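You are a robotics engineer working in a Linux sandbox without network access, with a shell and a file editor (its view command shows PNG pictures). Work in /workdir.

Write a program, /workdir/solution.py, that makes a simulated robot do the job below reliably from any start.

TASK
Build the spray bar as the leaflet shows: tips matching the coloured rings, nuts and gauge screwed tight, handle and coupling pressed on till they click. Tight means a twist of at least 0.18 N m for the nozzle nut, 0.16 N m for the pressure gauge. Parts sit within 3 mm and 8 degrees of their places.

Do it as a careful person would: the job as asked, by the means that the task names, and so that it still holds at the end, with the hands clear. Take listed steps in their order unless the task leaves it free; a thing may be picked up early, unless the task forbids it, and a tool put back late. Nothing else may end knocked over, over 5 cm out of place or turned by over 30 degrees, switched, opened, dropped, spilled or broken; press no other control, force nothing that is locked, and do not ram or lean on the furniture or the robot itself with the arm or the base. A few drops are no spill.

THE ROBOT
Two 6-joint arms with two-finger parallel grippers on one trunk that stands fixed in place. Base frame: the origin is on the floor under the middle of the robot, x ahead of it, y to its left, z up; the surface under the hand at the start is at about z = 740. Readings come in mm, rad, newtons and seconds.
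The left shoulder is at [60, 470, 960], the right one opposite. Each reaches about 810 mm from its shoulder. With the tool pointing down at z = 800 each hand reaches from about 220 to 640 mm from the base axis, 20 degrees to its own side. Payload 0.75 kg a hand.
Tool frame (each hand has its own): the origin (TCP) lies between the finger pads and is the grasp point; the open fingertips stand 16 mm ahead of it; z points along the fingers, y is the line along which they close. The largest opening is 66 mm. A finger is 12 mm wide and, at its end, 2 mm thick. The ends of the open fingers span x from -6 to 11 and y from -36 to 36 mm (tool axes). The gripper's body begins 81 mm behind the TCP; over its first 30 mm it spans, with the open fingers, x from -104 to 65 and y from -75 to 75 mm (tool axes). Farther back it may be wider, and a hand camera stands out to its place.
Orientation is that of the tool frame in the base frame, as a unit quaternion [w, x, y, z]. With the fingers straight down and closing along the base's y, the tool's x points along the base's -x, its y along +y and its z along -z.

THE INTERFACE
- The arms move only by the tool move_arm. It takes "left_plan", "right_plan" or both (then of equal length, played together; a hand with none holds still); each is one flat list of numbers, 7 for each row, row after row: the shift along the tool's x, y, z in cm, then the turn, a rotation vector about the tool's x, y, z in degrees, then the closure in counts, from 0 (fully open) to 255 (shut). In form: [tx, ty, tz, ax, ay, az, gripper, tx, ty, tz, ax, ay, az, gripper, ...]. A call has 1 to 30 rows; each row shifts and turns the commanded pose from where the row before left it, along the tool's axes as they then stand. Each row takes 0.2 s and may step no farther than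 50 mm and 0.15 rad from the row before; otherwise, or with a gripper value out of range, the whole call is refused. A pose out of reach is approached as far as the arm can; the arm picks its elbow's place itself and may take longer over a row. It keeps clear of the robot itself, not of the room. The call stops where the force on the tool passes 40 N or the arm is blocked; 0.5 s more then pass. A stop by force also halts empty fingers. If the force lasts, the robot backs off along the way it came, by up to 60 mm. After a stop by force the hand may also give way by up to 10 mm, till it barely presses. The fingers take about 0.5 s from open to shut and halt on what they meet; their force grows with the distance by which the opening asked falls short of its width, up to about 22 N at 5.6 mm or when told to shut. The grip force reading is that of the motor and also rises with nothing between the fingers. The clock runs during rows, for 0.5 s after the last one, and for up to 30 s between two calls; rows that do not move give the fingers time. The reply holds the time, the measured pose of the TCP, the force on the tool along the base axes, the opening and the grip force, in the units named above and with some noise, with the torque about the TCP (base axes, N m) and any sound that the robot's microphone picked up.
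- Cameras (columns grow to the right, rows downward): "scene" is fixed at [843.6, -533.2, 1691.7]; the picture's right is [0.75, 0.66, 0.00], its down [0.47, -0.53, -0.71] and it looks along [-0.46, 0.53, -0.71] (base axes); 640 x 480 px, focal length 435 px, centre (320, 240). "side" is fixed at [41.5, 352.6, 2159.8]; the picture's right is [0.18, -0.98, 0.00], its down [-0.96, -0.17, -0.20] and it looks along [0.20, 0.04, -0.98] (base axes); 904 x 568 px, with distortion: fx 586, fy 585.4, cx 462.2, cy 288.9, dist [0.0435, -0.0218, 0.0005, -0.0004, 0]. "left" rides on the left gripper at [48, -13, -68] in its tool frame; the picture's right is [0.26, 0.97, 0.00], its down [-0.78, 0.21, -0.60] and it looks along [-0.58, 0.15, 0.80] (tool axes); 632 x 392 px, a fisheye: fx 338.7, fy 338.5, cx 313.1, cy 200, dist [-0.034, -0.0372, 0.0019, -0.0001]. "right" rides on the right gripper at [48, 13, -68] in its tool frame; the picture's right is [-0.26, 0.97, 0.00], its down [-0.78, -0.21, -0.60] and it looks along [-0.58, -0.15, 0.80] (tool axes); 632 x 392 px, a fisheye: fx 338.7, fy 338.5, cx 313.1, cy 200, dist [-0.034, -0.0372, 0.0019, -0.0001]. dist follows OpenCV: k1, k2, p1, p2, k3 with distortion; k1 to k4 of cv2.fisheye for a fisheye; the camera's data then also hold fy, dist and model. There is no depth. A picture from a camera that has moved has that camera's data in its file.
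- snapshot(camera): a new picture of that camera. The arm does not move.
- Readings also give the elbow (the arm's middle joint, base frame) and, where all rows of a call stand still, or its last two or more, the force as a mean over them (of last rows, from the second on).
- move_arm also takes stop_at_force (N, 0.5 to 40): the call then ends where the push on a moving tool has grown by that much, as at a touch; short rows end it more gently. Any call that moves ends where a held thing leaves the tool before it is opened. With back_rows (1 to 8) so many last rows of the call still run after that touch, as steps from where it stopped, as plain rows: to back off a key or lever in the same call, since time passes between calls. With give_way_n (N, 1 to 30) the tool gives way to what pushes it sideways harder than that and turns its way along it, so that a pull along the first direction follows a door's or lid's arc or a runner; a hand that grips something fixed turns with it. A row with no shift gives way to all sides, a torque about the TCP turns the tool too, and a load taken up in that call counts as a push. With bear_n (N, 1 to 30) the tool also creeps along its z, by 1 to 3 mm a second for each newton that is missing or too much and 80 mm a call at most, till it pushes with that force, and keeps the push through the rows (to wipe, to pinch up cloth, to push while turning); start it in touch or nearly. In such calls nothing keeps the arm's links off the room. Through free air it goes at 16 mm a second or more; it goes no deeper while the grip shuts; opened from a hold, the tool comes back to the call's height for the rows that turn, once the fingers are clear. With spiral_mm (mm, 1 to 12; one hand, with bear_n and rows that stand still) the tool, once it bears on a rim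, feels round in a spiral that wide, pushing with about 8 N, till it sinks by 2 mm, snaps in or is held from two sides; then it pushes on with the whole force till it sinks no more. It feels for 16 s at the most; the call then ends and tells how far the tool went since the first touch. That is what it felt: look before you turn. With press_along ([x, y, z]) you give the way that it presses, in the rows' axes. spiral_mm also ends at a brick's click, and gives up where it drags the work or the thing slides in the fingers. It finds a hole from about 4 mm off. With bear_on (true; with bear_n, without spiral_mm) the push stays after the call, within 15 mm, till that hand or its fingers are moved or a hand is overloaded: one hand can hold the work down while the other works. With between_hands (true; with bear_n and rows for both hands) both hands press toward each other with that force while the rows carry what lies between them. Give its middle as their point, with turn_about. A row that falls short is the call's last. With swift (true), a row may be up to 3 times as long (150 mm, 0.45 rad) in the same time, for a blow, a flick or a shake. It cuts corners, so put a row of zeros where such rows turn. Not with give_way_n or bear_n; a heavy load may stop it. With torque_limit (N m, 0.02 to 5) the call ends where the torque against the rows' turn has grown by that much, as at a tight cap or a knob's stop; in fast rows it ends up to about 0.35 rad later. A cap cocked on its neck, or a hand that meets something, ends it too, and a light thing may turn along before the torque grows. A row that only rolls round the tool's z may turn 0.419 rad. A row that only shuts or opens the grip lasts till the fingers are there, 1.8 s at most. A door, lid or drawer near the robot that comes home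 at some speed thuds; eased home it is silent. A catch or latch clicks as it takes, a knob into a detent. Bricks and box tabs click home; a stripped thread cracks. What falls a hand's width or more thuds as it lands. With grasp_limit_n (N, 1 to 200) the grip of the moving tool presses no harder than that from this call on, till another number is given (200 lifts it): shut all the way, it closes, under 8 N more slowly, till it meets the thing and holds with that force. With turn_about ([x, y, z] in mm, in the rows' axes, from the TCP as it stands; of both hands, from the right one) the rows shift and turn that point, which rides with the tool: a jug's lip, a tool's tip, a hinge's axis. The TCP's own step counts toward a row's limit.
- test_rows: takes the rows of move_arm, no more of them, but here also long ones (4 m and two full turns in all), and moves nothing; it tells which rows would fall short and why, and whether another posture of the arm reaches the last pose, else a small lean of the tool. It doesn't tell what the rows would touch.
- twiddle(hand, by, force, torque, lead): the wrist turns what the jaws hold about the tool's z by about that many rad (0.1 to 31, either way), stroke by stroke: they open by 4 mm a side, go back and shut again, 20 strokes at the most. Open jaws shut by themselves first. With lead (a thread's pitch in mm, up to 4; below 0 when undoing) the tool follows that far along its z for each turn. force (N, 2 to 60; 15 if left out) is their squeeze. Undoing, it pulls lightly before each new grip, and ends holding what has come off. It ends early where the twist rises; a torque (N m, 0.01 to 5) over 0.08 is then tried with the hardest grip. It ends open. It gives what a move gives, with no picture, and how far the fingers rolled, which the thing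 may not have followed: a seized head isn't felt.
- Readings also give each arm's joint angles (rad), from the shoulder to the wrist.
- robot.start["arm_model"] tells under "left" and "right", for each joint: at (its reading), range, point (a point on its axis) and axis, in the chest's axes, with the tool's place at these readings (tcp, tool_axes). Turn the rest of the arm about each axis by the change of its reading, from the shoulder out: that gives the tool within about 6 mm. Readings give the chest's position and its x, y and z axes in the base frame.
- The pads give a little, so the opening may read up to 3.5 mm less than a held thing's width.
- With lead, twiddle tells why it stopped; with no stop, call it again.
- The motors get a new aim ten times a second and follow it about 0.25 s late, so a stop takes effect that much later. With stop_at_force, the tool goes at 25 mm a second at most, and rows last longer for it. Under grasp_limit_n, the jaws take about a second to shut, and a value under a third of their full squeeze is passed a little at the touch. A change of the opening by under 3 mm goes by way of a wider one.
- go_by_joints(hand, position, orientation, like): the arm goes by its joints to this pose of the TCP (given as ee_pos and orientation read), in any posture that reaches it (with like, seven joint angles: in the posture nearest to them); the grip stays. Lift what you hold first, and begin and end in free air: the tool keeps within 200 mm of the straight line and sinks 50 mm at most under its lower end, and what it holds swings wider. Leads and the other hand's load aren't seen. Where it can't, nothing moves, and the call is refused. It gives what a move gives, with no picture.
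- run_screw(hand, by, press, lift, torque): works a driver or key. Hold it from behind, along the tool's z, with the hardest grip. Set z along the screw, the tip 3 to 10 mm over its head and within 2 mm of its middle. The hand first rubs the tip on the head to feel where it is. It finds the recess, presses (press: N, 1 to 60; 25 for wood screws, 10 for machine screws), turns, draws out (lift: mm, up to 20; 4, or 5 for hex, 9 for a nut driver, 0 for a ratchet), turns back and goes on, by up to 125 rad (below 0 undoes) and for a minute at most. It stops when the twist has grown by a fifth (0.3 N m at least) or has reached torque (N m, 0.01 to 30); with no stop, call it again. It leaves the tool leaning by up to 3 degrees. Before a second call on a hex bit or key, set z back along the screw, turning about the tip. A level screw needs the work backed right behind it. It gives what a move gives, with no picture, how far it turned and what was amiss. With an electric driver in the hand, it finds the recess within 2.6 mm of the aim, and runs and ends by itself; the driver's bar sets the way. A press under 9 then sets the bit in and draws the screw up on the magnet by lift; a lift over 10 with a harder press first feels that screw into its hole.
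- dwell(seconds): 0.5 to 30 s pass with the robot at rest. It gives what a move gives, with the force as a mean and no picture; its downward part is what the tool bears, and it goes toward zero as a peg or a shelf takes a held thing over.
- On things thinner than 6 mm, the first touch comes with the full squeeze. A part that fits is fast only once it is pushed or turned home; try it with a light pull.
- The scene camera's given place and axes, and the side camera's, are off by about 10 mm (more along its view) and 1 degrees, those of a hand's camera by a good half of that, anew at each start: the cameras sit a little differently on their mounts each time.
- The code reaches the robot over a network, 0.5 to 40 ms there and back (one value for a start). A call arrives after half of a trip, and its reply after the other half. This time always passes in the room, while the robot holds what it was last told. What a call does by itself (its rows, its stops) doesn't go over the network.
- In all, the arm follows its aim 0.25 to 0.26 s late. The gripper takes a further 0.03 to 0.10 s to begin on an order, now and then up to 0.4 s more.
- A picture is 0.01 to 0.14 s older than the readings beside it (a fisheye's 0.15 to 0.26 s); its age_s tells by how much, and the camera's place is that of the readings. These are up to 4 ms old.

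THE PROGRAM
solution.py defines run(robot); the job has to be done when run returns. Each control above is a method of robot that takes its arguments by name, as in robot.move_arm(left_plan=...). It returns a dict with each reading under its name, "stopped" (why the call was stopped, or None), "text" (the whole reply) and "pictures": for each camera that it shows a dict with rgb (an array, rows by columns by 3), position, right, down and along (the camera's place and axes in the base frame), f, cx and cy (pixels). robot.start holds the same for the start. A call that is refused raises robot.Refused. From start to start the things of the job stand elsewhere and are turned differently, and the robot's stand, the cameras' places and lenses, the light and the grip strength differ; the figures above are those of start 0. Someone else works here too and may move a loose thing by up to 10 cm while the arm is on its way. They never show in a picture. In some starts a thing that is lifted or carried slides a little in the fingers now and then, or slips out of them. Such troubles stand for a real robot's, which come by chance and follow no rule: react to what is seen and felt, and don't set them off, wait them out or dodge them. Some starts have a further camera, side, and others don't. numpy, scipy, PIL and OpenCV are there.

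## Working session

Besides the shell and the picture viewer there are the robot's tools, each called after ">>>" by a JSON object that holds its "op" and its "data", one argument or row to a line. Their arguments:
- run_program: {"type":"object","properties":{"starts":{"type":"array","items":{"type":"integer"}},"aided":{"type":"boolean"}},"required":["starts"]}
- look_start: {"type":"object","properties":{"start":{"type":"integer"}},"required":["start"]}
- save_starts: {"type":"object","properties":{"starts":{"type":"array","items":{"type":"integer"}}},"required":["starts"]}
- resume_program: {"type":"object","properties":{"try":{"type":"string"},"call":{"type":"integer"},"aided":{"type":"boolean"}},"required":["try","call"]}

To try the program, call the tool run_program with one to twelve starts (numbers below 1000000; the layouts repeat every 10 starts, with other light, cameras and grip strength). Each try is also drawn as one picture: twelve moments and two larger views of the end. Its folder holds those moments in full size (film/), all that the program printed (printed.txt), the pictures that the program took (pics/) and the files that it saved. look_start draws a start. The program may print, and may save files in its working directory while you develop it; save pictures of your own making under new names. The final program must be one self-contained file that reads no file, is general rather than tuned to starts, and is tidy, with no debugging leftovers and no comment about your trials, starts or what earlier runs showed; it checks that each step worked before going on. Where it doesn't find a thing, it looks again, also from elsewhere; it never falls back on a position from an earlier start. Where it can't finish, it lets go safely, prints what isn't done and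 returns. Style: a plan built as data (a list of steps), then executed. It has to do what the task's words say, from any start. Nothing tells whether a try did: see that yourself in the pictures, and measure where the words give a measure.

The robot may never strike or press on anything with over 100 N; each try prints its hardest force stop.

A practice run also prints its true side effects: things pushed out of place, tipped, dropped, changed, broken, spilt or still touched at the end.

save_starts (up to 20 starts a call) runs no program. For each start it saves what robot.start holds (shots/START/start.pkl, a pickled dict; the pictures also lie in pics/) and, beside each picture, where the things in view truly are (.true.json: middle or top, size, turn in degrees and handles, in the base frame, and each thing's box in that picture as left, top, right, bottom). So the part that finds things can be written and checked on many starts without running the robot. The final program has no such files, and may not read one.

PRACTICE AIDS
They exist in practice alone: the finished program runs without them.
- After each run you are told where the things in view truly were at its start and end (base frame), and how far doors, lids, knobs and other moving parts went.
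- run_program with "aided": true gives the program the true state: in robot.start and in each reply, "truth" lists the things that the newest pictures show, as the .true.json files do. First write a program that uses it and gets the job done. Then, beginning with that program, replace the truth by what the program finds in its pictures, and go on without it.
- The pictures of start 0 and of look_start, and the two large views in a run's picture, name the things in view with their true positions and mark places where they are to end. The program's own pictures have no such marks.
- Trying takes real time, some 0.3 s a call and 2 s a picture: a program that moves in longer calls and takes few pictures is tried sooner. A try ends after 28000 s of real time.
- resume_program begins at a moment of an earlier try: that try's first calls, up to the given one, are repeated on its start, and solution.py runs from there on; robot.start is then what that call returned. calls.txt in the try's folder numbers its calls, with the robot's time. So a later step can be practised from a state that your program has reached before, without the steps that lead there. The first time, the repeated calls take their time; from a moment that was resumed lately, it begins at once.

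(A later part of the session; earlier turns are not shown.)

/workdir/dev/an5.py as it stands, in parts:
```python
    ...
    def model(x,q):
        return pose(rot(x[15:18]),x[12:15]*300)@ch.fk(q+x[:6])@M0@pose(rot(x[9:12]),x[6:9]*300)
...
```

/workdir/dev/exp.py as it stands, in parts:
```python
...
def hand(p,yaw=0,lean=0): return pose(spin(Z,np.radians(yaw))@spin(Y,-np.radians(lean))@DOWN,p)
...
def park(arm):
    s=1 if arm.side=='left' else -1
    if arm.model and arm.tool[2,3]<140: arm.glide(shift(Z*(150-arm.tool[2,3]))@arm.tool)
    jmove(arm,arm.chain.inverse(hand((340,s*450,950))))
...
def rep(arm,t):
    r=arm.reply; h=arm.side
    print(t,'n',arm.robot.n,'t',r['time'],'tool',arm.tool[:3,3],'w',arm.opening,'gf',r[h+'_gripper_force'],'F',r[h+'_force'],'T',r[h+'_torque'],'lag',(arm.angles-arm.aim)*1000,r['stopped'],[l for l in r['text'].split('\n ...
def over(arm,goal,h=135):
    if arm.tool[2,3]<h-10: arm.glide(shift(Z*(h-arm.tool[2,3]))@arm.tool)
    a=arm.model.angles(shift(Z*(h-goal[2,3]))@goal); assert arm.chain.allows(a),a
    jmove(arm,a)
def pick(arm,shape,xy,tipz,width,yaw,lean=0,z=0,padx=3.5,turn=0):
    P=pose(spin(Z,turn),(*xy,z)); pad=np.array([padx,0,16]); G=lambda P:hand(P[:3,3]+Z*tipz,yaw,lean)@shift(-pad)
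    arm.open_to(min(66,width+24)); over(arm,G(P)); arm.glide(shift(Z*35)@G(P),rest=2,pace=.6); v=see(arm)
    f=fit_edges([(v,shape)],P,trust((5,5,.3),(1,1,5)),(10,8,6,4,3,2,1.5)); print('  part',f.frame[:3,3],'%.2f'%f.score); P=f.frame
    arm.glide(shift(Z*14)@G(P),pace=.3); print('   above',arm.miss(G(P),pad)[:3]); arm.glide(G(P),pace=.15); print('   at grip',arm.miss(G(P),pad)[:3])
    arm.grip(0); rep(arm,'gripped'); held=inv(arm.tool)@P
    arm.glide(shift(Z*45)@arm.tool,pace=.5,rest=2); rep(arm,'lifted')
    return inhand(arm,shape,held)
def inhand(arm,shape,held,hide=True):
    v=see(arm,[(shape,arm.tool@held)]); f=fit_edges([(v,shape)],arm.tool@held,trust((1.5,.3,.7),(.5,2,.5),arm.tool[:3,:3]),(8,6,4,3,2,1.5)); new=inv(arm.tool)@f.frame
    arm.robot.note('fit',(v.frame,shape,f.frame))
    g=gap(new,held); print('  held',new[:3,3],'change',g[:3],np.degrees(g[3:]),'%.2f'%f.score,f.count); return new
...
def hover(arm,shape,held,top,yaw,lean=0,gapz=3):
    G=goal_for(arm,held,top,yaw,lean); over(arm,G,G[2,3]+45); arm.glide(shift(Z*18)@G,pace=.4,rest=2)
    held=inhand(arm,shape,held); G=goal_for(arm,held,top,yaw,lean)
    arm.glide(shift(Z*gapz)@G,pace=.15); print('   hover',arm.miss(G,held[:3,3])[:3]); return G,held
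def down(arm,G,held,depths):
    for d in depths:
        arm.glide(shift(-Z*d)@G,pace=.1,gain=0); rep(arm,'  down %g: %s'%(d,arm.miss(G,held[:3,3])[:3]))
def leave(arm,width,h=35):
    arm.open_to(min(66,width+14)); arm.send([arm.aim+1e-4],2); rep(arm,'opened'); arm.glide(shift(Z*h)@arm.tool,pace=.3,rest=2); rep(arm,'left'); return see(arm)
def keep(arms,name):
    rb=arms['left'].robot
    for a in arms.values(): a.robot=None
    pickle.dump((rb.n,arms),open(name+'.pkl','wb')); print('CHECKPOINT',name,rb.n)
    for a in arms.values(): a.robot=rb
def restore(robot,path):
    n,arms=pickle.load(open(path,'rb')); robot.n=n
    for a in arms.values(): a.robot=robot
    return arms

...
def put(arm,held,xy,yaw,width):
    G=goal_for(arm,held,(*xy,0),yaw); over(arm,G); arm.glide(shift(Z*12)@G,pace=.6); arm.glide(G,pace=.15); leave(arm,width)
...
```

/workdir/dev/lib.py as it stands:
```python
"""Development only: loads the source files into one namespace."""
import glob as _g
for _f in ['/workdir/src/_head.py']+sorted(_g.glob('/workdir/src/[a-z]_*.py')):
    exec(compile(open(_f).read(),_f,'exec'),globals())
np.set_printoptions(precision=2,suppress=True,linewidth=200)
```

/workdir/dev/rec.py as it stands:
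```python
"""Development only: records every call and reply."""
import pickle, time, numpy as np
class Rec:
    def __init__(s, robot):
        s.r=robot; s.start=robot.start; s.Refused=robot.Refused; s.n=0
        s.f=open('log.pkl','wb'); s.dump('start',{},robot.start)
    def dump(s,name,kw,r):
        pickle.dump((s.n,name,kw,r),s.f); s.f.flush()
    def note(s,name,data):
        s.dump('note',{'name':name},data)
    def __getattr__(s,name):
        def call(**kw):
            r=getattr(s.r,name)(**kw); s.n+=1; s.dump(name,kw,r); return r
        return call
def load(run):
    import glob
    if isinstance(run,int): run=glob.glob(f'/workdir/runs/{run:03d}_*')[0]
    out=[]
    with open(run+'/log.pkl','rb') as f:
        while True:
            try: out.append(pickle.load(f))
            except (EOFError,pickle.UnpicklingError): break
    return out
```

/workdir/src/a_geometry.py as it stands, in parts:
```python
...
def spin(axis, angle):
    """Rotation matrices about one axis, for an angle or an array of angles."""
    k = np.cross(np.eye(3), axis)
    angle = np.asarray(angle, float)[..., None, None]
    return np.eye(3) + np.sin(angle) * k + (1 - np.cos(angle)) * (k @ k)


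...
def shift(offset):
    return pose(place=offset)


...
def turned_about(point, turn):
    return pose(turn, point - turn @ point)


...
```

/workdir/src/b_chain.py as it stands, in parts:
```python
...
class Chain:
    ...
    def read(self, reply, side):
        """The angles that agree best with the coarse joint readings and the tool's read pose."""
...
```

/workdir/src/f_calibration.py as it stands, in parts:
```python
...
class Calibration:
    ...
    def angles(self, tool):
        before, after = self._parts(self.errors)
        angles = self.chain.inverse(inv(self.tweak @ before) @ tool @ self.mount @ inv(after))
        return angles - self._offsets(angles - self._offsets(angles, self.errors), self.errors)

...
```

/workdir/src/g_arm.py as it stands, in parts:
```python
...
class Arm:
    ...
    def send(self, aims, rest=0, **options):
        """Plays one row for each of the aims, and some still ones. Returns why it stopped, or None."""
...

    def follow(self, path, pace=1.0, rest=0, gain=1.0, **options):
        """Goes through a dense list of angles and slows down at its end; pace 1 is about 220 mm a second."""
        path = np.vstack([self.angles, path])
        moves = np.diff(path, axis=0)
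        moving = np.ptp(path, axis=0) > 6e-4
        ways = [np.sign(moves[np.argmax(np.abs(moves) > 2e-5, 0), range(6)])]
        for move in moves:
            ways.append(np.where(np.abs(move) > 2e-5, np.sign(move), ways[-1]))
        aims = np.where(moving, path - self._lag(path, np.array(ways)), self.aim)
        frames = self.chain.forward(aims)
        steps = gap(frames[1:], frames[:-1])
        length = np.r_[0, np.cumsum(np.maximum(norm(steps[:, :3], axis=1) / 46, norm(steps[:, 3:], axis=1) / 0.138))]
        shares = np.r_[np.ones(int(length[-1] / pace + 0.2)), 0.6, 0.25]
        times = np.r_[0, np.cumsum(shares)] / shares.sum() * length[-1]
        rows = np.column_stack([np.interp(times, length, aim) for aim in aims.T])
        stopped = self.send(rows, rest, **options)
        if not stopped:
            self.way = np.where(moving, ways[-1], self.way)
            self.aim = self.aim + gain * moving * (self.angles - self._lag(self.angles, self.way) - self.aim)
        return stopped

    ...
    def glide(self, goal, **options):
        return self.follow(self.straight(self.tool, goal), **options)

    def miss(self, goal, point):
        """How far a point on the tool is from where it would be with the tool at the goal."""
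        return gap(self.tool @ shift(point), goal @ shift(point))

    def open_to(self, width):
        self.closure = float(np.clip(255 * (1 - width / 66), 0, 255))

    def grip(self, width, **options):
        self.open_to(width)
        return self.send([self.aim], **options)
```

>>> {"op": "resume_program", "data": {
  "try": "012_start0",
  "call": 117
}}

```text
start 0: the program ran to its end; ended at 379 s after 64 calls; force stops 1, the hardest at 40 N; side effects: none; picture: runs/013_start0/film.png
truly, at the start (base frame, mm): nozzle strainer middle [283.0, -54.0, 764.0], turned 147.0 degrees; red spray tip middle [304.0, -131.0, 759.0], turned 51.0 degrees; nozzle strainer middle [382.0, 194.0, 764.0], turned -36.0 degrees; yellow spray tip middle [574.0, -7.0, 759.0], turned 126.0 degrees; nozzle strainer middle [304.0, 0.0, 764.0], turned -163.0 degrees; blue spray tip middle [574.0, -271.0, 759.0], turned 57.0 degrees; nozzle strainer middle [542.0, 161.0, 764.0], turned -89.0 degrees; yellow spray tip middle [562.0, -218.0, 759.0], turned 41.0 degrees; nozzle strainer middle [292.0, 83.0, 764.0], turned -167.0 degrees; red spray tip middle [387.0, -360.0, 759.0], turned 129.0 degrees; nozzle nut middle [358.0, 342.0, 760.0], turned -151.0 degrees; nozzle nut middle [517.0, 264.0, 760.0], turned 13.0 degrees; nozzle nut middle [649.0, 256.0, 752.0], turned -41.0 degrees; nozzle nut middle [274.0, 265.0, 760.0], turned -24.0 degrees; nozzle nut middle [639.0, 164.0, 752.0], turned 27.0 degrees; pressure gauge middle [317.0, -405.0, 771.0], turned 141.0 degrees
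truly, at the end (base frame, mm): red spray tip middle [304.0, -131.0, 759.0], turned 51.0 degrees; nozzle strainer middle [382.0, 194.0, 764.0], turned -36.0 degrees; yellow spray tip middle [574.0, -7.0, 759.0], turned 126.0 degrees; nozzle strainer middle [304.0, 0.0, 764.0], turned -163.0 degrees; blue spray tip middle [574.0, -271.0, 759.0], turned 57.0 degrees; nozzle strainer middle [542.0, 161.0, 764.0], turned -89.0 degrees; nozzle strainer middle [292.0, 83.0, 764.0], turned -167.0 degrees; red spray tip middle [387.0, -360.0, 759.0], turned 129.0 degrees; nozzle nut middle [358.0, 342.0, 760.0], turned -151.0 degrees; nozzle nut middle [517.0, 264.0, 760.0], turned 13.0 degrees; nozzle nut middle [649.0, 256.0, 752.0], turned -41.0 degrees; nozzle nut middle [471.0, -155.0, 829.0], turned -64.0 degrees; nozzle nut middle [639.0, 164.0, 752.0], turned 27.0 degrees; pressure gauge middle [471.0, -300.0, 828.0], turned -78.0 degrees; hose coupling middle [295.0, -222.0, 777.0], turned 128.0 degrees; valve handle middle [386.0, -155.0, 759.0], turned 87.0 degrees
[-7.8, -5.8, -0.7] [0.52, 0.2, -0.01] twist lag -7 29.4 []
9.04 [ -3.29 -71.15  90.44] [-6.0, -5.3, 0.2] [0.45, 0.27, 0.04] twist lag -8 29.4 []
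9.34 [ -3.47 -70.19  90.2 ] [-6.9, -6.0, -0.6] [0.6, 0.14, -0.01] twist lag -10 29.4 []
9.63 [ -3.32 -69.18  90.09] [-11.8, -9.6, -0.2] [0.75, -0.19, 0.02] twist lag -12 29.4 []
9.93 [ -2.81 -68.34  89.86] [-13.0, -9.5, 0.1] [0.63, -0.43, 0.07] twist lag -12 29.4 []
10.22 [ -2.44 -67.38  89.88] [-11.8, -9.8, -0.4] [0.53, -0.48, 0.09] twist lag -10 29.4 []
10.52 [ -1.49 -66.98  89.59] [-13.6, -10.4, -0.1] [0.42, -0.43, 0.1] twist lag -9 29.4 []
10.81 [ -0.42 -66.67  89.82] [-9.7, -7.0, -0.1] [0.24, -0.35, 0.11] twist lag -9 29.4 []
11.10 [  0.7  -66.65  89.46] [-13.0, -9.3, -0.4] [0.34, -0.48, 0.06] twist lag -8 29.4 []
11.38 [  1.42 -66.92  89.48] [-11.2, -8.2, -0.7] [0.23, -0.22, 0.0] twist lag -7 29.4 []
11.68 [  2.44 -67.49  89.17] [4.6, 3.8, 4.1] [-0.17, 0.27, 0.02] twist lag -4 29.4 []
regrip n 169 t 364.9 tool [  1.5  -72.19  91.19] w 29.6 gf 22.0 F [-12.0, -7.6, 0.9] T [0.09, -0.18, -0.01] lag [ 2.46 -5.49  8.76 -2.28 -4.38  3.21] None []
11.98 [  1.3  -72.5   90.88] [2.8, 2.6, 9.8] [-0.11, 0.32, 0.03] twist lag -11 29.4 []
12.30 [  0.54 -72.86  90.79] [3.6, 3.1, 6.5] [0.04, 0.41, 0.02] twist lag -6 29.6 []
12.61 [ -0.37 -72.63  90.37] [-0.4, -0.4, 6.1] [0.2, 0.41, 0.1] twist lag -15 29.6 []
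12.92 [ -1.53 -73.29  90.46] [-4.4, -3.9, 5.0] [0.26, 0.12, 0.15] twist lag -27 29.6 []
13.24 [ -4.39 -75.54  90.18] [-9.6, -8.7, 6.3] [0.26, -0.01, 0.24] twist lag -32 28.3 []
13.55 [ -8.41 -75.71  90.16] [-21.1, -16.8, 6.1] [0.24, -0.02, 0.29] twist lag -30 26.0 []
13.83 [-10.89 -74.4   90.09] [-23.2, -20.6, 7.4] [0.43, 0.2, 0.6] twist lag -67 25.0 []
14.16 [-14.09 -70.72  89.64] [-25.8, -22.0, 10.5] [0.07, -0.19, 0.37] twist lag -38 22.1 []
14.28 [-16.58 -69.1   89.91] [5.0, 5.7, 6.4] [-0.13, 0.22, -0.05] twist lag 0 18.7 ['stops so far: 1, the hardest at 40 N', 'stopped in row 3 (right hand): the force on the tool passed its limit at 40 N (the readings are from after the stop); the commanded pose is now the measured one']
14.56 [-21.16 -61.57  91.68] [7.3, 5.6, 2.1] [-0.23, 0.21, -0.01] twist lag 0 0.0 ['stops so far: 1, the hardest at 40 N', 'stopped in row 3 (right hand): the held thing left the tool; the commanded pose is now the measured one']
14.84 [-18.71 -56.32  94.43] [-12.2, -11.4, 0.3] [0.23, -0.18, 0.01] twist lag -5 0.0 ['stops so far: 1, the hardest at 40 N']
  see 181 True 0.59 264 [-0.04 -0.53  0.09]
```

```bash
cd /workdir; cat runs/013_start0/printed.txt | sed 's/lag \[[^]]*\]//' | cut -c1-220
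```

```text
0.30 [ -2.99 -70.97  91.19] [-1.5, -2.5, 8.8] [-0.06, 0.35, 0.02] twist lag -2 29.2 []
0.59 [ -3.1  -70.13  91.06] [-0.8, -1.3, 7.8] [-0.24, 0.28, 0.09] twist lag -12 29.2 []
0.90 [ -2.93 -69.12  90.87] [0.1, -0.5, 8.6] [-0.19, 0.38, 0.01] twist lag -5 29.2 []
1.20 [ -2.63 -68.47  90.81] [0.3, -0.2, 8.9] [-0.25, 0.46, 0.03] twist lag -3 29.2 []
1.50 [ -2.13 -67.89  90.62] [0.5, -1.1, 5.6] [-0.21, 0.52, 0.01] twist lag -5 29.2 []
1.80 [ -1.24 -67.61  90.7 ] [-8.3, -7.7, 4.2] [0.25, -0.24, 0.03] twist lag -6 29.2 []
2.09 [ -0.38 -67.35  90.53] [5.4, 3.3, 9.0] [-0.28, 0.29, 0.04] twist lag -10 29.2 []
2.40 [  0.51 -67.55  90.54] [-0.8, 0.2, 5.6] [-0.11, 0.34, 0.05] twist lag -3 29.2 []
2.70 [  1.25 -67.62  90.35] [4.0, 2.4, 8.3] [-0.2, 0.31, 0.0] twist lag -4 29.2 []
regrip n 131 t 309.7 tool [  2.3  -72.71  92.02] w 29.4 gf 21.8 F [-11.6, -9.4, 5.7] T [0.14, -0.26, 0.04]  None []
2.99 [  1.46 -72.95  91.66] [-2.6, -2.9, 8.5] [0.23, 0.0, 0.1] twist lag -18 29.4 []
3.30 [  0.65 -73.33  91.77] [-1.4, -2.9, 9.2] [0.15, 0.09, 0.06] twist lag -13 29.4 []
3.60 [ -0.44 -73.33  91.8 ] [-15.2, -12.6, 3.0] [0.4, 0.02, 0.03] twist lag -12 29.4 []
3.91 [ -1.4  -72.98  91.65] [-13.7, -11.7, 3.7] [0.23, 0.02, 0.11] twist lag -9 29.2 []
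4.21 [ -2.38 -72.31  91.57] [-2.5, -2.3, 6.8] [-0.11, 0.5, 0.05] twist lag -12 29.2 []
4.50 [ -3.11 -71.63  91.39] [-13.7, -12.0, 2.9] [0.34, -0.08, 0.07] twist lag -14 29.4 []
4.81 [ -3.55 -70.76  91.31] [-14.6, -12.2, 2.4] [0.44, -0.2, 0.06] twist lag -11 29.4 []
5.10 [ -3.34 -69.82  91.07] [-12.4, -10.6, 1.2] [0.24, 0.14, 0.07] twist lag -11 29.4 []
5.40 [ -3.1  -68.51  90.8 ] [-7.0, -6.2, 2.1] [0.12, 0.1, 0.08] twist lag -5 29.4 []
5.70 [ -2.79 -67.71  90.6 ] [-11.1, -9.7, 2.4] [0.25, -0.15, 0.02] twist lag -4 29.4 []
5.99 [ -1.93 -66.63  90.33] [-2.6, -3.3, 4.0] [-0.33, 0.15, 0.04] twist lag -6 29.4 []
6.29 [ -0.88 -66.38  90.47] [-2.5, -3.4, 5.7] [-0.31, 0.24, 0.03] twist lag -8 29.4 []
6.58 [  0.11 -65.99  90.42] [-3.7, -4.4, 4.3] [-0.28, 0.1, 0.02] twist lag -5 29.4 []
6.88 [  1.44 -65.98  90.22] [4.3, 1.5, 6.6] [-0.26, 0.34, 0.0] twist lag -3 29.2 []
7.18 [  2.69 -66.29  90.25] [3.4, 1.6, 6.9] [-0.21, 0.42, 0.06] twist lag -6 29.2 []
regrip n 150 t 337.0 tool [  1.72 -73.02  90.99] w 29.4 gf 22.1 F [-11.9, -8.0, 0.6] T [0.13, -0.35, -0.01]  None []
7.47 [  1.28 -73.24  90.74] [6.4, 5.4, 8.0] [-0.23, 0.28, 0.05] twist lag -12 29.2 []
7.79 [  0.27 -73.34  90.8 ] [4.5, 4.4, 6.1] [0.16, 0.19, 0.02] twist lag -7 29.4 []
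8.10 [ -0.7  -73.21  90.69] [3.3, 2.2, 6.4] [0.16, 0.03, 0.09] twist lag -17 29.2 []
8.42 [ -1.83 -72.53  90.4 ] [2.4, 2.1, 2.5] [0.27, 0.32, 0.04] twist lag -6 29.4 []
8.73 [ -2.67 -72.08  90.39] [-7.8, -5.8, -0.7] [0.52, 0.2, -0.01] twist lag -7 29.4 []
9.04 [ -3.29 -71.15  90.44] [-6.0, -5.3, 0.2] [0.45, 0.27, 0.04] twist lag -8 29.4 []
9.34 [ -3.47 -70.19  90.2 ] [-6.9, -6.0, -0.6] [0.6, 0.14, -0.01] twist lag -10 29.4 []
9.63 [ -3.32 -69.18  90.09] [-11.8, -9.6, -0.2] [0.75, -0.19, 0.02] twist lag -12 29.4 []
9.93 [ -2.81 -68.34  89.86] [-13.0, -9.5, 0.1] [0.63, -0.43, 0.07] twist lag -12 29.4 []
10.22 [ -2.44 -67.38  89.88] [-11.8, -9.8, -0.4] [0.53, -0.48, 0.09] twist lag -10 29.4 []
10.52 [ -1.49 -66.98  89.59] [-13.6, -10.4, -0.1] [0.42, -0.43, 0.1] twist lag -9 29.4 []
10.81 [ -0.42 -66.67  89.82] [-9.7, -7.0, -0.1] [0.24, -0.35, 0.11] twist lag -9 29.4 []
11.10 [  0.7  -66.65  89.46] [-13.0, -9.3, -0.4] [0.34, -0.48, 0.06] twist lag -8 29.4 []
11.38 [  1.42 -66.92  89.48] [-11.2, -8.2, -0.7] [0.23, -0.22, 0.0] twist lag -7 29.4 []
11.68 [  2.44 -67.49  89.17] [4.6, 3.8, 4.1] [-0.17, 0.27, 0.02] twist lag -4 29.4 []
regrip n 169 t 364.9 tool [  1.5  -72.19  91.19] w 29.6 gf 22.0 F [-12.0, -7.6, 0.9] T [0.09, -0.18, -0.01]  None []
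11.98 [  1.3  -72.5   90.88] [2.8, 2.6, 9.8] [-0.11, 0.32, 0.03] twist lag -11 29.4 []
12.30 [  0.54 -72.86  90.79] [3.6, 3.1, 6.5] [0.04, 0.41, 0.02] twist lag -6 29.6 []
12.61 [ -0.37 -72.63  90.37] [-0.4, -0.4, 6.1] [0.2, 0.41, 0.1] twist lag -15 29.6 []
12.92 [ -1.53 -73.29  90.46] [-4.4, -3.9, 5.0] [0.26, 0.12, 0.15] twist lag -27 29.6 []
13.24 [ -4.39 -75.54  90.18] [-9.6, -8.7, 6.3] [0.26, -0.01, 0.24] twist lag -32 28.3 []
13.55 [ -8.41 -75.71  90.16] [-21.1, -16.8, 6.1] [0.24, -0.02, 0.29] twist lag -30 26.0 []
13.83 [-10.89 -74.4   90.09] [-23.2, -20.6, 7.4] [0.43, 0.2, 0.6] twist lag -67 25.0 []
14.16 [-14.09 -70.72  89.64] [-25.8, -22.0, 10.5] [0.07, -0.19, 0.37] twist lag -38 22.1 []
14.28 [-16.58 -69.1   89.91] [5.0, 5.7, 6.4] [-0.13, 0.22, -0.05] twist lag 0 18.7 ['stops so far: 1, the hardest at 40 N', 'stopped in row 3 (right hand): the force on the tool passed its limit at 40 N (the readings are
14.56 [-21.16 -61.57  91.68] [7.3, 5.6, 2.1] [-0.23, 0.21, -0.01] twist lag 0 0.0 ['stops so far: 1, the hardest at 40 N', 'stopped in row 3 (right hand): the held thing left the tool; the commanded pose is now the measu
14.84 [-18.71 -56.32  94.43] [-12.2, -11.4, 0.3] [0.23, -0.18, 0.01] twist lag -5 0.0 ['stops so far: 1, the hardest at 40 N']
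  see 181 True 0.59 264 [-0.04 -0.53  0.09]
```

```bash
cd /workdir; cat >> dev/exp.py <<'E'
def notes(r): return [l for l in r['text'].split('\n') if not l.startswith(('left_','right_','time','chest')) and 'joints allow' not in l]
def screw_test(arm,axis,z,width,padx=2.5,limit=0.15,fine=14):
    axis=np.array([*axis,0.]); total=0; G0=hand(axis+Z*z,35)@shift(-X*padx); tw=arm.model.angles(G0)[5]
    at=lambda t: turned_about(axis,spin(Z,tw-t))@G0
    arc=lambda a,b,dz=0: arm.model.angles(np.array([shift(-Z*dz)@at(t) for t in np.linspace(a,b,2+int(abs(b-a)/.05))[1:]]))
    for k in range(6):
        arm.open_to(min(66,width+16)); arm.follow(arc(arm.angles[5],arm.angles[5]),rest=1,gain=0); arm.follow(arc(arm.angles[5],-2.8),pace=2.8,swift=True); print('  back',arm.miss(at(-2.8),X*padx)[:3])
        arm.grip(0); a0=arm.angles[5]; t=arm.reply['time']
        st=arm.follow(arc(a0,2.0,3),gain=0,torque_limit=limit); total+=arm.angles[5]-a0; rep(arm,'stroke %.2f %s'%(total,arm.miss(at(arm.angles[5]),X*padx)[:3]))
        if st: break
    for i in range(fine):
        a0=arm.angles[5]; arm.send([arm.aim+np.eye(6)[5]*0.025],2); total+=arm.angles[5]-a0; r=arm.reply; h=arm.side
        print('%.3f'%total,arm.miss(at(arm.angles[5]),X*padx)[:3],r[h+'_torque'],'lag %.0f'%((arm.angles-arm.aim)[5]*1000),arm.opening,notes(r))
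E
cat > solution.py <<'E'
import sys; sys.path.insert(0,'/workdir/dev')
from exp import *
def run(robot):
    robot=Rec(robot); arms=restore(robot,'/workdir/runs/012_start0/c5.pkl'); L,R=arms.values()
    screw_test(R,(0,-70),91,31); leave(R,31)
    R.open_to(66); over(R,hand((0,-215,97),35),150); R.glide(hand((0,-215,97),35),pace=.4)
    screw_test(R,(0,-215),96,50); leave(R,50); keep(arms,'c6')
E
```

```text
(no output)
```

>>> {"op": "resume_program", "data": {
  "try": "012_start0",
  "call": 117
}}

```text
start 0: the program ran to its end; ended at 398 s after 61 calls; force stops 0; side effects: none; picture: runs/014_start0/film.png
truly, at the start (base frame, mm): nozzle strainer middle [283.0, -54.0, 764.0], turned 147.0 degrees; red spray tip middle [304.0, -131.0, 759.0], turned 51.0 degrees; nozzle strainer middle [382.0, 194.0, 764.0], turned -36.0 degrees; yellow spray tip middle [574.0, -7.0, 759.0], turned 126.0 degrees; nozzle strainer middle [304.0, 0.0, 764.0], turned -163.0 degrees; blue spray tip middle [574.0, -271.0, 759.0], turned 57.0 degrees; nozzle strainer middle [542.0, 161.0, 764.0], turned -89.0 degrees; yellow spray tip middle [562.0, -218.0, 759.0], turned 41.0 degrees; nozzle strainer middle [292.0, 83.0, 764.0], turned -167.0 degrees; red spray tip middle [387.0, -360.0, 759.0], turned 129.0 degrees; nozzle nut middle [358.0, 342.0, 760.0], turned -151.0 degrees; nozzle nut middle [517.0, 264.0, 760.0], turned 13.0 degrees; nozzle nut middle [649.0, 256.0, 752.0], turned -41.0 degrees; nozzle nut middle [274.0, 265.0, 760.0], turned -24.0 degrees; nozzle nut middle [639.0, 164.0, 752.0], turned 27.0 degrees; pressure gauge middle [317.0, -405.0, 771.0], turned 141.0 degrees
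truly, at the end (base frame, mm): red spray tip middle [304.0, -131.0, 759.0], turned 51.0 degrees; nozzle strainer middle [382.0, 194.0, 764.0], turned -36.0 degrees; yellow spray tip middle [574.0, -7.0, 759.0], turned 126.0 degrees; nozzle strainer middle [304.0, 0.0, 764.0], turned -163.0 degrees; blue spray tip middle [574.0, -271.0, 759.0], turned 57.0 degrees; nozzle strainer middle [542.0, 161.0, 764.0], turned -89.0 degrees; yellow spray tip middle [470.0, -155.0, 840.0], turned 35.0 degrees; nozzle strainer middle [292.0, 83.0, 764.0], turned -167.0 degrees; red spray tip middle [387.0, -360.0, 759.0], turned 129.0 degrees; nozzle nut middle [358.0, 342.0, 760.0], turned -151.0 degrees; nozzle nut middle [517.0, 264.0, 760.0], turned 13.0 degrees; nozzle nut middle [649.0, 256.0, 752.0], turned -41.0 degrees; nozzle nut middle [470.0, -155.0, 829.0], turned 66.0 degrees; nozzle nut middle [639.0, 164.0, 752.0], turned 27.0 degrees; pressure gauge middle [470.0, -300.0, 828.0], turned -102.0 degrees; hose coupling middle [295.0, -222.0, 777.0], turned 128.0 degrees
4, 0.53] lag -96 29.4 []
17.540 [0.07 0.06 0.03] [0.12, -0.38, 0.42] lag -82 29.4 []
17.566 [-0.14 -0.07  0.  ] [0.18, -0.35, 0.39] lag -82 29.6 []
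17.601 [ 0.08 -0.03 -0.03] [-0.13, 0.34, 0.36] lag -72 29.6 []
17.621 [ 0.24  0.02 -0.09] [-0.39, 0.21, 0.38] lag -77 29.8 []
17.651 [-0.09  0.01 -0.08] [-0.14, 0.29, 0.33] lag -72 29.8 []
17.675 [ 0.18  0.02 -0.09] [-0.39, 0.25, 0.37] lag -73 29.8 []
17.703 [-0.15  0.03  0.22] [0.18, -0.36, 0.3] lag -70 30.0 []
opened n 152 t 365.8 tool [  2.45 -69.51  91.25] w 44.9 gf 0.2 F [0.6, 0.7, 0.5] T [-0.06, 0.12, 0.01] lag [  0.31 -15.88   4.13  -3.54  -1.08 -36.08] None []
left n 153 t 367.7 tool [  2.45 -69.33 123.62] w 44.9 gf 0.0 F [2.7, 3.8, -6.2] T [0.15, -0.33, -0.01] lag [ -0.19 -30.55  11.    -2.46  -3.5  -37.76] None []
  see 154 True 0.47 444 [ 0.26  0.23 -0.45]
  back [-1.32  0.28 -2.73]
stroke 0.10 [-1.04 -0.09 -2.79] n 161 t 378.8 tool [  -3.54 -215.02   93.23] w 48.5 gf 22.8 F [-0.6, 0.3, -0.3] T [0.3, -0.2, -0.03] lag [  0.   -14.66   2.     0.     0.     0.  ] stopped in row 4 (right hand): the torque grew by the amount asked; the commanded pose is now the measured one ['stopped in row 4 (right hand): the torque grew by the amount asked; the commanded pose is now the measured one']
0.111 [-1.05 -0.12 -2.7 ] [0.23, -0.02, -0.02] lag -11 48.5 []
0.126 [-1.06 -0.02 -2.65] [-0.04, -0.36, 0.1] lag -21 48.5 []
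0.155 [-1.12 -0.09 -2.83] [0.23, 0.26, 0.0] lag -17 48.5 []
0.176 [-1.13 -0.08 -2.81] [0.22, -0.06, 0.0] lag -20 48.5 []
0.196 [-1.2  -0.17 -2.76] [-0.08, -0.38, 0.1] lag -26 48.5 []
0.229 [-1.22 -0.05 -2.76] [0.27, 0.0, 0.01] lag -18 48.5 []
0.253 [-1.24 -0.02 -2.85] [0.36, -0.04, -0.01] lag -19 48.5 []
0.280 [-1.26  0.01 -2.83] [0.34, -0.04, 0.03] lag -17 48.5 []
0.303 [-1.23  0.07 -2.81] [0.23, 0.2, 0.02] lag -19 48.5 []
0.328 [-1.24  0.08 -2.81] [0.28, 0.21, 0.02] lag -19 48.5 []
0.360 [-1.31 -0.08 -2.74] [0.34, 0.19, 0.03] lag -12 48.5 []
0.381 [-1.25 -0.12 -2.74] [0.31, 0.17, 0.01] lag -16 48.5 []
0.405 [-1.25 -0.05 -2.73] [0.14, 0.24, 0.02] lag -17 48.5 []
0.429 [-1.26 -0.09 -2.77] [0.11, 0.34, 0.03] lag -17 48.5 []
opened n 176 t 395.7 tool [  -3.47 -214.62   93.16] w 64.5 gf 0.1 F [2.8, 1.1, 0.2] T [-0.01, 0.16, -0.06] lag [  0.86 -15.12   1.54  -1.49  -0.74  -9.76] None []
left n 177 t 397.6 tool [  -4.16 -214.77  124.55] w 64.5 gf 0.1 F [0.5, -0.1, -6.9] T [0.08, -0.33, 0.01] lag [  0.35 -25.31  11.    -0.34  -3.5  -10.51] None []
  see 178 True 0.59 263 [0.07 0.4  0.45]
CHECKPOINT c6 178
```

```bash
cd /workdir; cat runs/014_start0/printed.txt | sed 's/lag \[[^]]*\]//' | cut -c1-260
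```

```text
  back [-1.39  0.06 -3.49]
stroke 4.79 [-0.07 -1.03 -3.26] n 122 t 302.5 tool [  0.52 -73.46  87.74] w 29.8 gf 21.6 F [3.2, 2.6, -9.0] T [0.35, -0.37, -0.01]  None []
  back [-0.55 -1.53 -0.11]
stroke 9.58 [ 0.29 -1.33 -1.85] n 127 t 319.4 tool [  0.89 -73.75  89.15] w 30.0 gf 21.9 F [9.1, 6.1, -0.8] T [0.03, -0.14, 0.04]  None []
  back [ 0.84 -0.05  0.7 ]
stroke 14.37 [-0.43  0.84 -0.68] n 132 t 335.2 tool [  0.17 -71.58  90.31] w 29.8 gf 21.9 F [2.8, 2.5, 0.3] T [0.32, -0.37, 0.02]  None []
  back [ 0.54 -0.05  0.88]
stroke 17.42 [ 0.03  0.08 -0.07] n 137 t 348.9 tool [  2.32 -68.9   90.94] w 29.4 gf 21.2 F [6.2, 6.0, 1.6] T [-0.39, 0.15, -0.3]  stopped in row 7 (right hand): the torque grew by the amount asked; the commanded pose is now the measured one ['stopped in row 7
17.419 [ 0.03  0.03 -0.08] [-0.38, 0.29, -0.04] lag -29 29.4 []
17.420 [-0.02  0.02 -0.12] [-0.36, 0.35, 0.14] lag -53 29.4 []
17.427 [ 0.03  0.02 -0.12] [-0.27, 0.27, 0.32] lag -71 29.4 []
17.447 [-0.28  0.02  0.01] [0.36, -0.25, 0.37] lag -76 29.4 []
17.457 [-0.2   0.03  0.01] [-0.41, 0.18, 0.42] lag -91 29.4 []
17.480 [-0.1   0.02 -0.04] [-0.27, 0.15, 0.54] lag -93 29.4 []
17.501 [-0.03 -0.03  0.02] [-0.42, 0.24, 0.53] lag -96 29.4 []
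17.540 [0.07 0.06 0.03] [0.12, -0.38, 0.42] lag -82 29.4 []
17.566 [-0.14 -0.07  0.  ] [0.18, -0.35, 0.39] lag -82 29.6 []
17.601 [ 0.08 -0.03 -0.03] [-0.13, 0.34, 0.36] lag -72 29.6 []
17.621 [ 0.24  0.02 -0.09] [-0.39, 0.21, 0.38] lag -77 29.8 []
17.651 [-0.09  0.01 -0.08] [-0.14, 0.29, 0.33] lag -72 29.8 []
17.675 [ 0.18  0.02 -0.09] [-0.39, 0.25, 0.37] lag -73 29.8 []
17.703 [-0.15  0.03  0.22] [0.18, -0.36, 0.3] lag -70 30.0 []
opened n 152 t 365.8 tool [  2.45 -69.51  91.25] w 44.9 gf 0.2 F [0.6, 0.7, 0.5] T [-0.06, 0.12, 0.01]  None []
left n 153 t 367.7 tool [  2.45 -69.33 123.62] w 44.9 gf 0.0 F [2.7, 3.8, -6.2] T [0.15, -0.33, -0.01]  None []
  see 154 True 0.47 444 [ 0.26  0.23 -0.45]
  back [-1.32  0.28 -2.73]
stroke 0.10 [-1.04 -0.09 -2.79] n 161 t 378.8 tool [  -3.54 -215.02   93.23] w 48.5 gf 22.8 F [-0.6, 0.3, -0.3] T [0.3, -0.2, -0.03]  stopped in row 4 (right hand): the torque grew by the amount asked; the commanded pose is now the measured one ['stopped in ro
0.111 [-1.05 -0.12 -2.7 ] [0.23, -0.02, -0.02] lag -11 48.5 []
0.126 [-1.06 -0.02 -2.65] [-0.04, -0.36, 0.1] lag -21 48.5 []
0.155 [-1.12 -0.09 -2.83] [0.23, 0.26, 0.0] lag -17 48.5 []
0.176 [-1.13 -0.08 -2.81] [0.22, -0.06, 0.0] lag -20 48.5 []
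0.196 [-1.2  -0.17 -2.76] [-0.08, -0.38, 0.1] lag -26 48.5 []
0.229 [-1.22 -0.05 -2.76] [0.27, 0.0, 0.01] lag -18 48.5 []
0.253 [-1.24 -0.02 -2.85] [0.36, -0.04, -0.01] lag -19 48.5 []
0.280 [-1.26  0.01 -2.83] [0.34, -0.04, 0.03] lag -17 48.5 []
0.303 [-1.23  0.07 -2.81] [0.23, 0.2, 0.02] lag -19 48.5 []
0.328 [-1.24  0.08 -2.81] [0.28, 0.21, 0.02] lag -19 48.5 []
0.360 [-1.31 -0.08 -2.74] [0.34, 0.19, 0.03] lag -12 48.5 []
0.381 [-1.25 -0.12 -2.74] [0.31, 0.17, 0.01] lag -16 48.5 []
0.405 [-1.25 -0.05 -2.73] [0.14, 0.24, 0.02] lag -17 48.5 []
0.429 [-1.26 -0.09 -2.77] [0.11, 0.34, 0.03] lag -17 48.5 []
opened n 176 t 395.7 tool [  -3.47 -214.62   93.16] w 64.5 gf 0.1 F [2.8, 1.1, 0.2] T [-0.01, 0.16, -0.06]  None []
left n 177 t 397.6 tool [  -4.16 -214.77  124.55] w 64.5 gf 0.1 F [0.5, -0.1, -6.9] T [0.08, -0.33, 0.01]  None []
  see 178 True 0.59 263 [0.07 0.4  0.45]
CHECKPOINT c6 178
```

```bash
cd /workdir; python3 - <<'E'
s=open('/workdir/src/g_arm.py').read()
s=s.replace("def follow(self, path, pace=1.0, rest=0, gain=1.0, **options):","def follow(self, path, pace=1.0, rest=0, gain=1.0, way=None, **options):")
s=s.replace("""        aims = np.where(moving,""","""        if way is not None:
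            ways, moving = [way] * len(path), True
        aims = np.where(moving,""")
open('/workdir/src/g_arm.py','w').write(s)
s=open('/workdir/dev/exp.py').read()
s=s.replace("st=arm.follow(arc(a0,2.0,3),gain=0,torque_limit=limit)","dz=3-arm.miss(at(a0),X*padx)[2]; st=arm.follow(arc(a0,2.0,dz),gain=0,way=np.array([0,-1,1,0,-1,1.]),torque_limit=limit)")
s=s.replace("def screw_test(arm,axis,z,width,padx=2.5,limit=0.15,fine=14):","def screw_test(arm,axis,z,width,padx=2.5,limit=0.15,fine=14,grasp=200):").replace("arm.grip(0); a0=arm.angles[5]; t=","arm.grip(0,grasp_limit_n=grasp); a0=arm.angles[5]; t=")
open('/workdir/dev/exp.py','w').write(s)
E
cat > solution.py <<'E'
import sys; sys.path.insert(0,'/workdir/dev')
from exp import *
def run(robot):
    robot=Rec(robot); arms=restore(robot,'/workdir/runs/014_start0/c6.pkl'); L,R=arms.values()
    R.open_to(66); over(R,hand((0,-215,97),35),150); R.glide(hand((0,-215,97),35),pace=.4)
    screw_test(R,(0,-215),96,50,limit=.25,fine=5,grasp=12); R.grip(66); R.grip(0,grasp_limit_n=200)
    for i in range(8):
        R.send([R.aim+np.eye(6)[5]*0.04],2); print(R.angles[5],R.reply['right_torque'],R.reply['right_gripper_force'],notes(R.reply))
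    leave(R,50)
    held=pick(R,COUPLING_SHAPE,(-175,-137),14,30,40,padx=2.5); put(R,held,(-190,40),50,30)
    held=pick(R,HANDLE_SHAPE,(-84,-70),4,16,87,padx=2.5,turn=-0.05); put(R,held,(-70,40),90,16); park(R); keep(arms,'c7')
    held=pick(L,COUPLING_SHAPE,(-190,40),14,30,-60,padx=2.5)
    G,held=hover(L,COUPLING_SHAPE,held,(0,275,81),-25); down(L,G,held,(4,10,16,22,28,34,40)); inhand(L,COUPLING_SHAPE,held); leave(L,30); keep(arms,'c8')
    held=pick(L,HANDLE_SHAPE,(-70,40),4,16,-90,padx=2.5)
    G,held=hover(L,HANDLE_SHAPE,held,(0,213,74),-90); down(L,G,held,(3,7,12,17,22,27)); inhand(L,HANDLE_SHAPE,held); leave(L,16); keep(arms,'c9')
E
```

```text
(no output)
```

>>> {"op": "resume_program", "data": {
  "try": "014_start0",
  "call": 178
}}

```text
start 0: the program crashed; ended at 568 s after 99 calls; force stops 0; side effects: none; picture: runs/015_start0/film.png
truly, at the start (base frame, mm): nozzle strainer middle [283.0, -54.0, 764.0], turned 147.0 degrees; red spray tip middle [304.0, -131.0, 759.0], turned 51.0 degrees; nozzle strainer middle [382.0, 194.0, 764.0], turned -36.0 degrees; yellow spray tip middle [574.0, -7.0, 759.0], turned 126.0 degrees; nozzle strainer middle [304.0, 0.0, 764.0], turned -163.0 degrees; blue spray tip middle [574.0, -271.0, 759.0], turned 57.0 degrees; nozzle strainer middle [542.0, 161.0, 764.0], turned -89.0 degrees; yellow spray tip middle [562.0, -218.0, 759.0], turned 41.0 degrees; nozzle strainer middle [292.0, 83.0, 764.0], turned -167.0 degrees; red spray tip middle [387.0, -360.0, 759.0], turned 129.0 degrees; nozzle nut middle [358.0, 342.0, 760.0], turned -151.0 degrees; nozzle nut middle [517.0, 264.0, 760.0], turned 13.0 degrees; nozzle nut middle [649.0, 256.0, 752.0], turned -41.0 degrees; nozzle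 nut middle [274.0, 265.0, 760.0], turned -24.0 degrees; nozzle nut middle [639.0, 164.0, 752.0], turned 27.0 degrees; pressure gauge middle [317.0, -405.0, 771.0], turned 141.0 degrees
truly, at the end (base frame, mm): red spray tip middle [304.0, -131.0, 759.0], turned 51.0 degrees; nozzle strainer middle [382.0, 194.0, 764.0], turned -36.0 degrees; yellow spray tip middle [574.0, -7.0, 759.0], turned 126.0 degrees; nozzle strainer middle [304.0, 0.0, 764.0], turned -163.0 degrees; blue spray tip middle [574.0, -271.0, 759.0], turned 57.0 degrees; nozzle strainer middle [542.0, 161.0, 764.0], turned -89.0 degrees; yellow spray tip middle [457.0, -158.0, 840.0], turned 32.0 degrees; nozzle strainer middle [292.0, 83.0, 764.0], turned -167.0 degrees; red spray tip middle [387.0, -360.0, 759.0], turned 129.0 degrees; nozzle nut middle [358.0, 342.0, 760.0], turned -151.0 degrees; nozzle nut middle [517.0, 264.0, 760.0], turned 13.0 degrees; nozzle nut middle [649.0, 256.0, 752.0], turned -41.0 degrees; nozzle nut middle [456.0, -158.0, 829.0], turned 63.0 degrees; nozzle nut middle [639.0, 164.0, 752.0], turned 27.0 degrees; pressure gauge middle [449.0, -303.0, 825.0], turned 143.0 degrees; hose coupling middle [473.0, 186.0, 835.0], turned 171.0 degrees
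 0.1, 4.6] T [0.12, 0.12, -0.05] lag [-3.74 -2.35 -8.05 -3.21 -1.86  4.38] None []
  down 10: [ 2.45 -2.89 -7.23] n 267 t 555.9 tool [  3.9  271.29 103.41] w 28.3 gf 22.1 F [1.2, -1.4, 5.5] T [0.08, 0.07, -0.08] lag [-5.44  1.71 -6.28 -0.84 -9.87  3.74] None []
  down 16: [  2.6   -2.9  -11.84] n 268 t 557.4 tool [  4.07 271.52  98.79] w 28.3 gf 21.7 F [-0.2, -1.5, 6.4] T [-0.09, -0.07, 0.01] lag [ -2.28   6.42  -2.62  -2.02 -12.9    0.22] None []
  down 22: [  2.66  -3.13 -16.45] n 269 t 558.9 tool [  4.18 271.22  94.18] w 28.3 gf 21.9 F [-4.2, 2.7, 7.5] T [-0.22, -0.21, 0.07] lag [ -2.88   6.29  -7.95  -7.53 -12.34   3.66] None []
  down 28: [  2.86  -3.29 -17.84] n 270 t 560.4 tool [  4.25 271.09  92.8 ] w 28.3 gf 21.9 F [-3.3, 1.0, 15.3] T [0.1, 0.25, -0.03] lag [-3.63 15.42 -8.09 -5.85  0.1   9.01] None []
  down 34: [  3.17  -3.53 -23.95] n 271 t 562.1 tool [  4.46 270.84  86.69] w 28.3 gf 22.2 F [-0.7, -0.6, 16.7] T [0.14, 0.27, -0.02] lag [-4.61 16.55 -5.53 -3.2  -4.33  3.42] None ['heard: snap']
  down 40: [  3.36  -3.54 -24.13] n 272 t 563.8 tool [  4.62 270.85  86.52] w 28.3 gf 22.3 F [-4.3, 3.3, 23.8] T [0.15, 0.29, -0.01] lag [-4.39 26.12 -9.36 -3.08  8.18  3.51] None []
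  see 273 False 0.26 82 [0. 0. 0.]
  held [ 3.2   0.06 29.13] change [ 0.78 -0.03 -0.45] [-0.18  1.99  0.01] 0.53 88
opened n 274 t 565.2 tool [  2.34 274.07  70.33] w 44.3 gf 0.1 F [-1.0, 0.7, 3.0] T [0.04, 0.19, 0.04] lag [-2.97 -5.56 -8.39 -0.16  3.51 -2.74] None []
left n 275 t 567.1 tool [  3.67 273.63 105.39] w 44.3 gf 0.1 F [2.1, -1.5, -4.8] T [-0.04, -0.23, -0.02] lag [ -1.63 -29.46  11.    -0.67  -3.5   -1.1 ] None []
  see 276 False 0.18 79 [0. 0. 0.]
CHECKPOINT c8 276
Traceback (most recent call last):
  File "solution.py", line 14, in run
    held=pick(L,HANDLE_SHAPE,(-70,40),4,16,-90,padx=2.5)
  File "/workdir/dev/exp.py", line 32, in pick
    arm.open_to(min(66,width+24)); over(arm,G(P)); arm.glide(shift(Z*35)@G(P),rest=2,pace=.6); v=see(arm)
                                   ~~~~^^^^^^^^^^
  File "/workdir/dev/exp.py", line 28, in over
    a=arm.model.angles(shift(Z*(h-goal[2,3]))@goal); assert arm.chain.allows(a),a
                                                            ~~~~~~~~~~~~~~~~^^^
AssertionError: [-0.97  0.2   0.   -0.04  1.78  0.6 ]
```

```bash
cd /workdir; cat runs/015_start0/printed.txt | sed 's/lag \[[^]]*\]//' | cut -c1-260
```

```text
  back [-0.03 -0.05 -3.09]
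stroke 4.78 [ 0.01  0.11 -5.89] n 186 t 418.6 tool [  -0.02 -217.39   90.12] w 48.7 gf 10.8 F [0.1, 0.0, 6.2] T [0.08, -0.26, 0.09]  None []
  back [-0.15 -0.59  0.21]
stroke 9.57 [ 0.22 -0.22 -2.65] n 191 t 435.9 tool [   0.2  -217.72   93.37] w 48.7 gf 10.5 F [0.7, 0.2, 6.9] T [-0.08, 0.09, 0.1]  None []
  back [1.49 0.47 0.76]
stroke 14.34 [ 0.1   0.63 -2.37] n 196 t 452.7 tool [   0.08 -216.87   93.63] w 48.7 gf 10.4 F [2.6, 0.8, 4.0] T [0.05, 0.01, 0.07]  None []
  back [-0.18  0.6  -0.28]
stroke 17.73 [12.77 -8.79  1.43] n 201 t 466.3 tool [  15.22 -224.28   97.51] w 5.9 gf 1.4 F [1.1, -1.2, -2.6] T [-0.04, 0.25, -0.12]  stopped in row 9 (right hand): the held thing left the tool; the commanded pose is now the measured one ['stopped in row 9 (r
17.739 [13.46 -9.56  1.54] [0.09, -0.25, 0.05] lag -13 0.0 []
17.755 [13.46 -9.64  1.53] [0.0, -0.27, 0.08] lag -23 0.0 []
17.783 [13.49 -9.87  1.62] [0.02, -0.34, 0.08] lag -19 0.0 []
17.808 [ 13.44 -10.11   1.71] [0.05, -0.3, 0.05] lag -19 0.0 []
17.833 [ 13.37 -10.36   1.72] [0.03, -0.36, 0.06] lag -19 0.0 []
0.733458307370602 [0.08, -0.35, 0.07] 16.8 []
0.7713269709753733 [0.09, -0.36, 0.09] 17.2 []
0.8040863330880239 [-0.22, 0.28, 0.11] 17.3 []
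0.8457328990888004 [-0.2, 0.26, 0.11] 17.0 []
0.8851847189075535 [0.13, -0.33, 0.04] 17.9 []
0.9320542781382835 [0.09, -0.33, 0.07] 17.4 []
0.9724259598686811 [0.12, -0.28, 0.04] 16.8 []
1.0116202129060006 [0.11, -0.29, 0.01] 17.1 []
opened n 217 t 484.5 tool [  16.05 -223.35   98.8 ] w 63.8 gf 0.1 F [1.7, 0.2, 0.4] T [0.01, -0.27, 0.03]  None []
left n 218 t 486.4 tool [  14.69 -223.31  130.95] w 63.8 gf 0.1 F [0.9, 0.4, -7.6] T [0.15, -0.29, 0.01]  None []
  see 219 False 0.41 96 [-0.06 -0.33 -0.26]
  see 222 True 0.69 257 [-0.13 -0.07  0.11]
  part [-174.99 -136.94    0.23] 0.59
   above [ 0.37 -0.76 14.11]
   at grip [-0.81 -1.57 -0.76]
gripped n 225 t 495.6 tool [-174.22 -137.06   29.2 ] w 29.0 gf 22.2 F [0.9, -0.4, 5.2] T [-0.03, 0.22, -0.01]  None []
lifted n 226 t 497.6 tool [-173.57 -137.16   72.37] w 29.0 gf 21.7 F [-0.5, -0.6, -8.7] T [0.27, -0.22, 0.01]  None []
  see 227 True 0.66 186 [-0.13  0.05 -0.04]
  held [ 0.62 -0.06 28.9 ] change [ 0.22 -0.66 -0.06] [0.02 0.13 0.  ] 0.49 91
opened n 232 t 506.2 tool [-190.22   40.09   26.54] w 44.1 gf 0.0 F [1.7, 1.7, 3.1] T [-0.15, 0.16, -0.02]  None []
left n 233 t 508.2 tool [-190.42   39.94   57.51] w 44.1 gf 0.0 F [-0.3, -0.5, -7.7] T [0.27, -0.19, 0.04]  None []
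  see 234 True 0.83 217 [ 0.17  0.04 -0.32]
  see 238 True 0.59 254 [ 0.23 -0.28  0.31]
  part [-83.93 -69.85  -0.  ] 0.71
   above [ 0.85  2.61 14.73]
   at grip [ 3.76 -0.97  5.03]
gripped n 241 t 517.6 tool [-80.2  -68.49  25.15] w 15.3 gf 21.5 F [-5.8, -6.4, 11.1] T [0.37, -0.81, -0.13]  None []
lifted n 242 t 519.5 tool [-80.99 -68.27  62.83] w 15.3 gf 21.9 F [1.3, 1.4, -7.2] T [0.15, -0.29, 0.06]  None []
  see 243 False 0.44 130 [-0.19  0.18 -0.15]
  held [ 1.52  4.11 25.25] change [-0.22  0.1   0.16] [ 0.01  0.59 -0.37] 0.12 63
opened n 248 t 527.6 tool [-66.37  41.76  25.34] w 30.2 gf 0.1 F [-2.9, -3.8, 3.1] T [0.22, -0.14, -0.01]  None []
left n 249 t 529.5 tool [-66.35  41.41  57.61] w 30.2 gf 0.0 F [0.3, -0.4, -7.0] T [0.22, -0.27, 0.02]  None []
  see 250 False 0.13 92 [0. 0. 0.]
CHECKPOINT c7 252
  see 255 True 0.75 356 [ 0.   -0.18 -0.02]
  part [-189.11   39.32    0.39] 0.65
   above [-0.74 -0.21 14.96]
   at grip [-0.24 -0.06 -0.74]
gripped n 258 t 544.1 tool [-188.19   37.31   29.18] w 28.3 gf 21.9 F [-0.9, 1.7, 5.1] T [-0.12, 0.07, 0.03]  None []
lifted n 259 t 546.0 tool [-187.04   37.9    71.44] w 28.3 gf 21.6 F [1.0, -2.6, -6.2] T [-0.12, -0.22, -0.01]  None []
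  see 260 True 0.71 218 [-0.01  0.26  0.07]
  held [ 2.41  0.12 29.58] change [ 0.15 -0.11  0.8 ] [-0.13  0.5   0.  ] 0.48 86
  see 264 False 0.22 206 [-0.26  0.27 -0.34]
  held [ 2.42  0.09 29.58] change [ 0.   -0.04  0.  ] [ 0.04 -0.01 -0.  ] 0.56 86
   hover [-1.67 -0.18  2.85]
  down 4: [ 1.16 -1.57 -2.79] n 266 t 554.5 tool [  2.9  272.48 107.83] w 28.3 gf 21.8 F [-0.7, 0.1, 4.6] T [0.12, 0.12, -0.05]  None []
  down 10: [ 2.45 -2.89 -7.23] n 267 t 555.9 tool [  3.9  271.29 103.41] w 28.3 gf 22.1 F [1.2, -1.4, 5.5] T [0.08, 0.07, -0.08]  None []
  down 16: [  2.6   -2.9  -11.84] n 268 t 557.4 tool [  4.07 271.52  98.79] w 28.3 gf 21.7 F [-0.2, -1.5, 6.4] T [-0.09, -0.07, 0.01]  None []
  down 22: [  2.66  -3.13 -16.45] n 269 t 558.9 tool [  4.18 271.22  94.18] w 28.3 gf 21.9 F [-4.2, 2.7, 7.5] T [-0.22, -0.21, 0.07]  None []
  down 28: [  2.86  -3.29 -17.84] n 270 t 560.4 tool [  4.25 271.09  92.8 ] w 28.3 gf 21.9 F [-3.3, 1.0, 15.3] T [0.1, 0.25, -0.03]  None []
  down 34: [  3.17  -3.53 -23.95] n 271 t 562.1 tool [  4.46 270.84  86.69] w 28.3 gf 22.2 F [-0.7, -0.6, 16.7] T [0.14, 0.27, -0.02]  None ['heard: snap']
  down 40: [  3.36  -3.54 -24.13] n 272 t 563.8 tool [  4.62 270.85  86.52] w 28.3 gf 22.3 F [-4.3, 3.3, 23.8] T [0.15, 0.29, -0.01]  None []
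  see 273 False 0.26 82 [0. 0. 0.]
  held [ 3.2   0.06 29.13] change [ 0.78 -0.03 -0.45] [-0.18  1.99  0.01] 0.53 88
opened n 274 t 565.2 tool [  2.34 274.07  70.33] w 44.3 gf 0.1 F [-1.0, 0.7, 3.0] T [0.04, 0.19, 0.04]  None []
left n 275 t 567.1 tool [  3.67 273.63 105.39] w 44.3 gf 0.1 F [2.1, -1.5, -4.8] T [-0.04, -0.23, -0.02]  None []
  see 276 False 0.18 79 [0. 0. 0.]
CHECKPOINT c8 276
Traceback (most recent call last):
  File "solution.py", line 14, in run
    held=pick(L,HANDLE_SHAPE,(-70,40),4,16,-90,padx=2.5)
  File "/workdir/dev/exp.py", line 32, in pick
    arm.open_to(min(66,width+24)); over(arm,G(P)); arm.glide(shift(Z*35)@G(P),rest=2,pace=.6); v=see(arm)
                                   ~~~~^^^^^^^^^^
  File "/workdir/dev/exp.py", line 28, in over
    a=arm.model.angles(shift(Z*(h-goal[2,3]))@goal); assert arm.chain.allows(a),a
                                                            ~~~~~~~~~~~~~~~~^^^
AssertionError: [-0.97  0.2   0.   -0.04  1.78  0.6 ]
```

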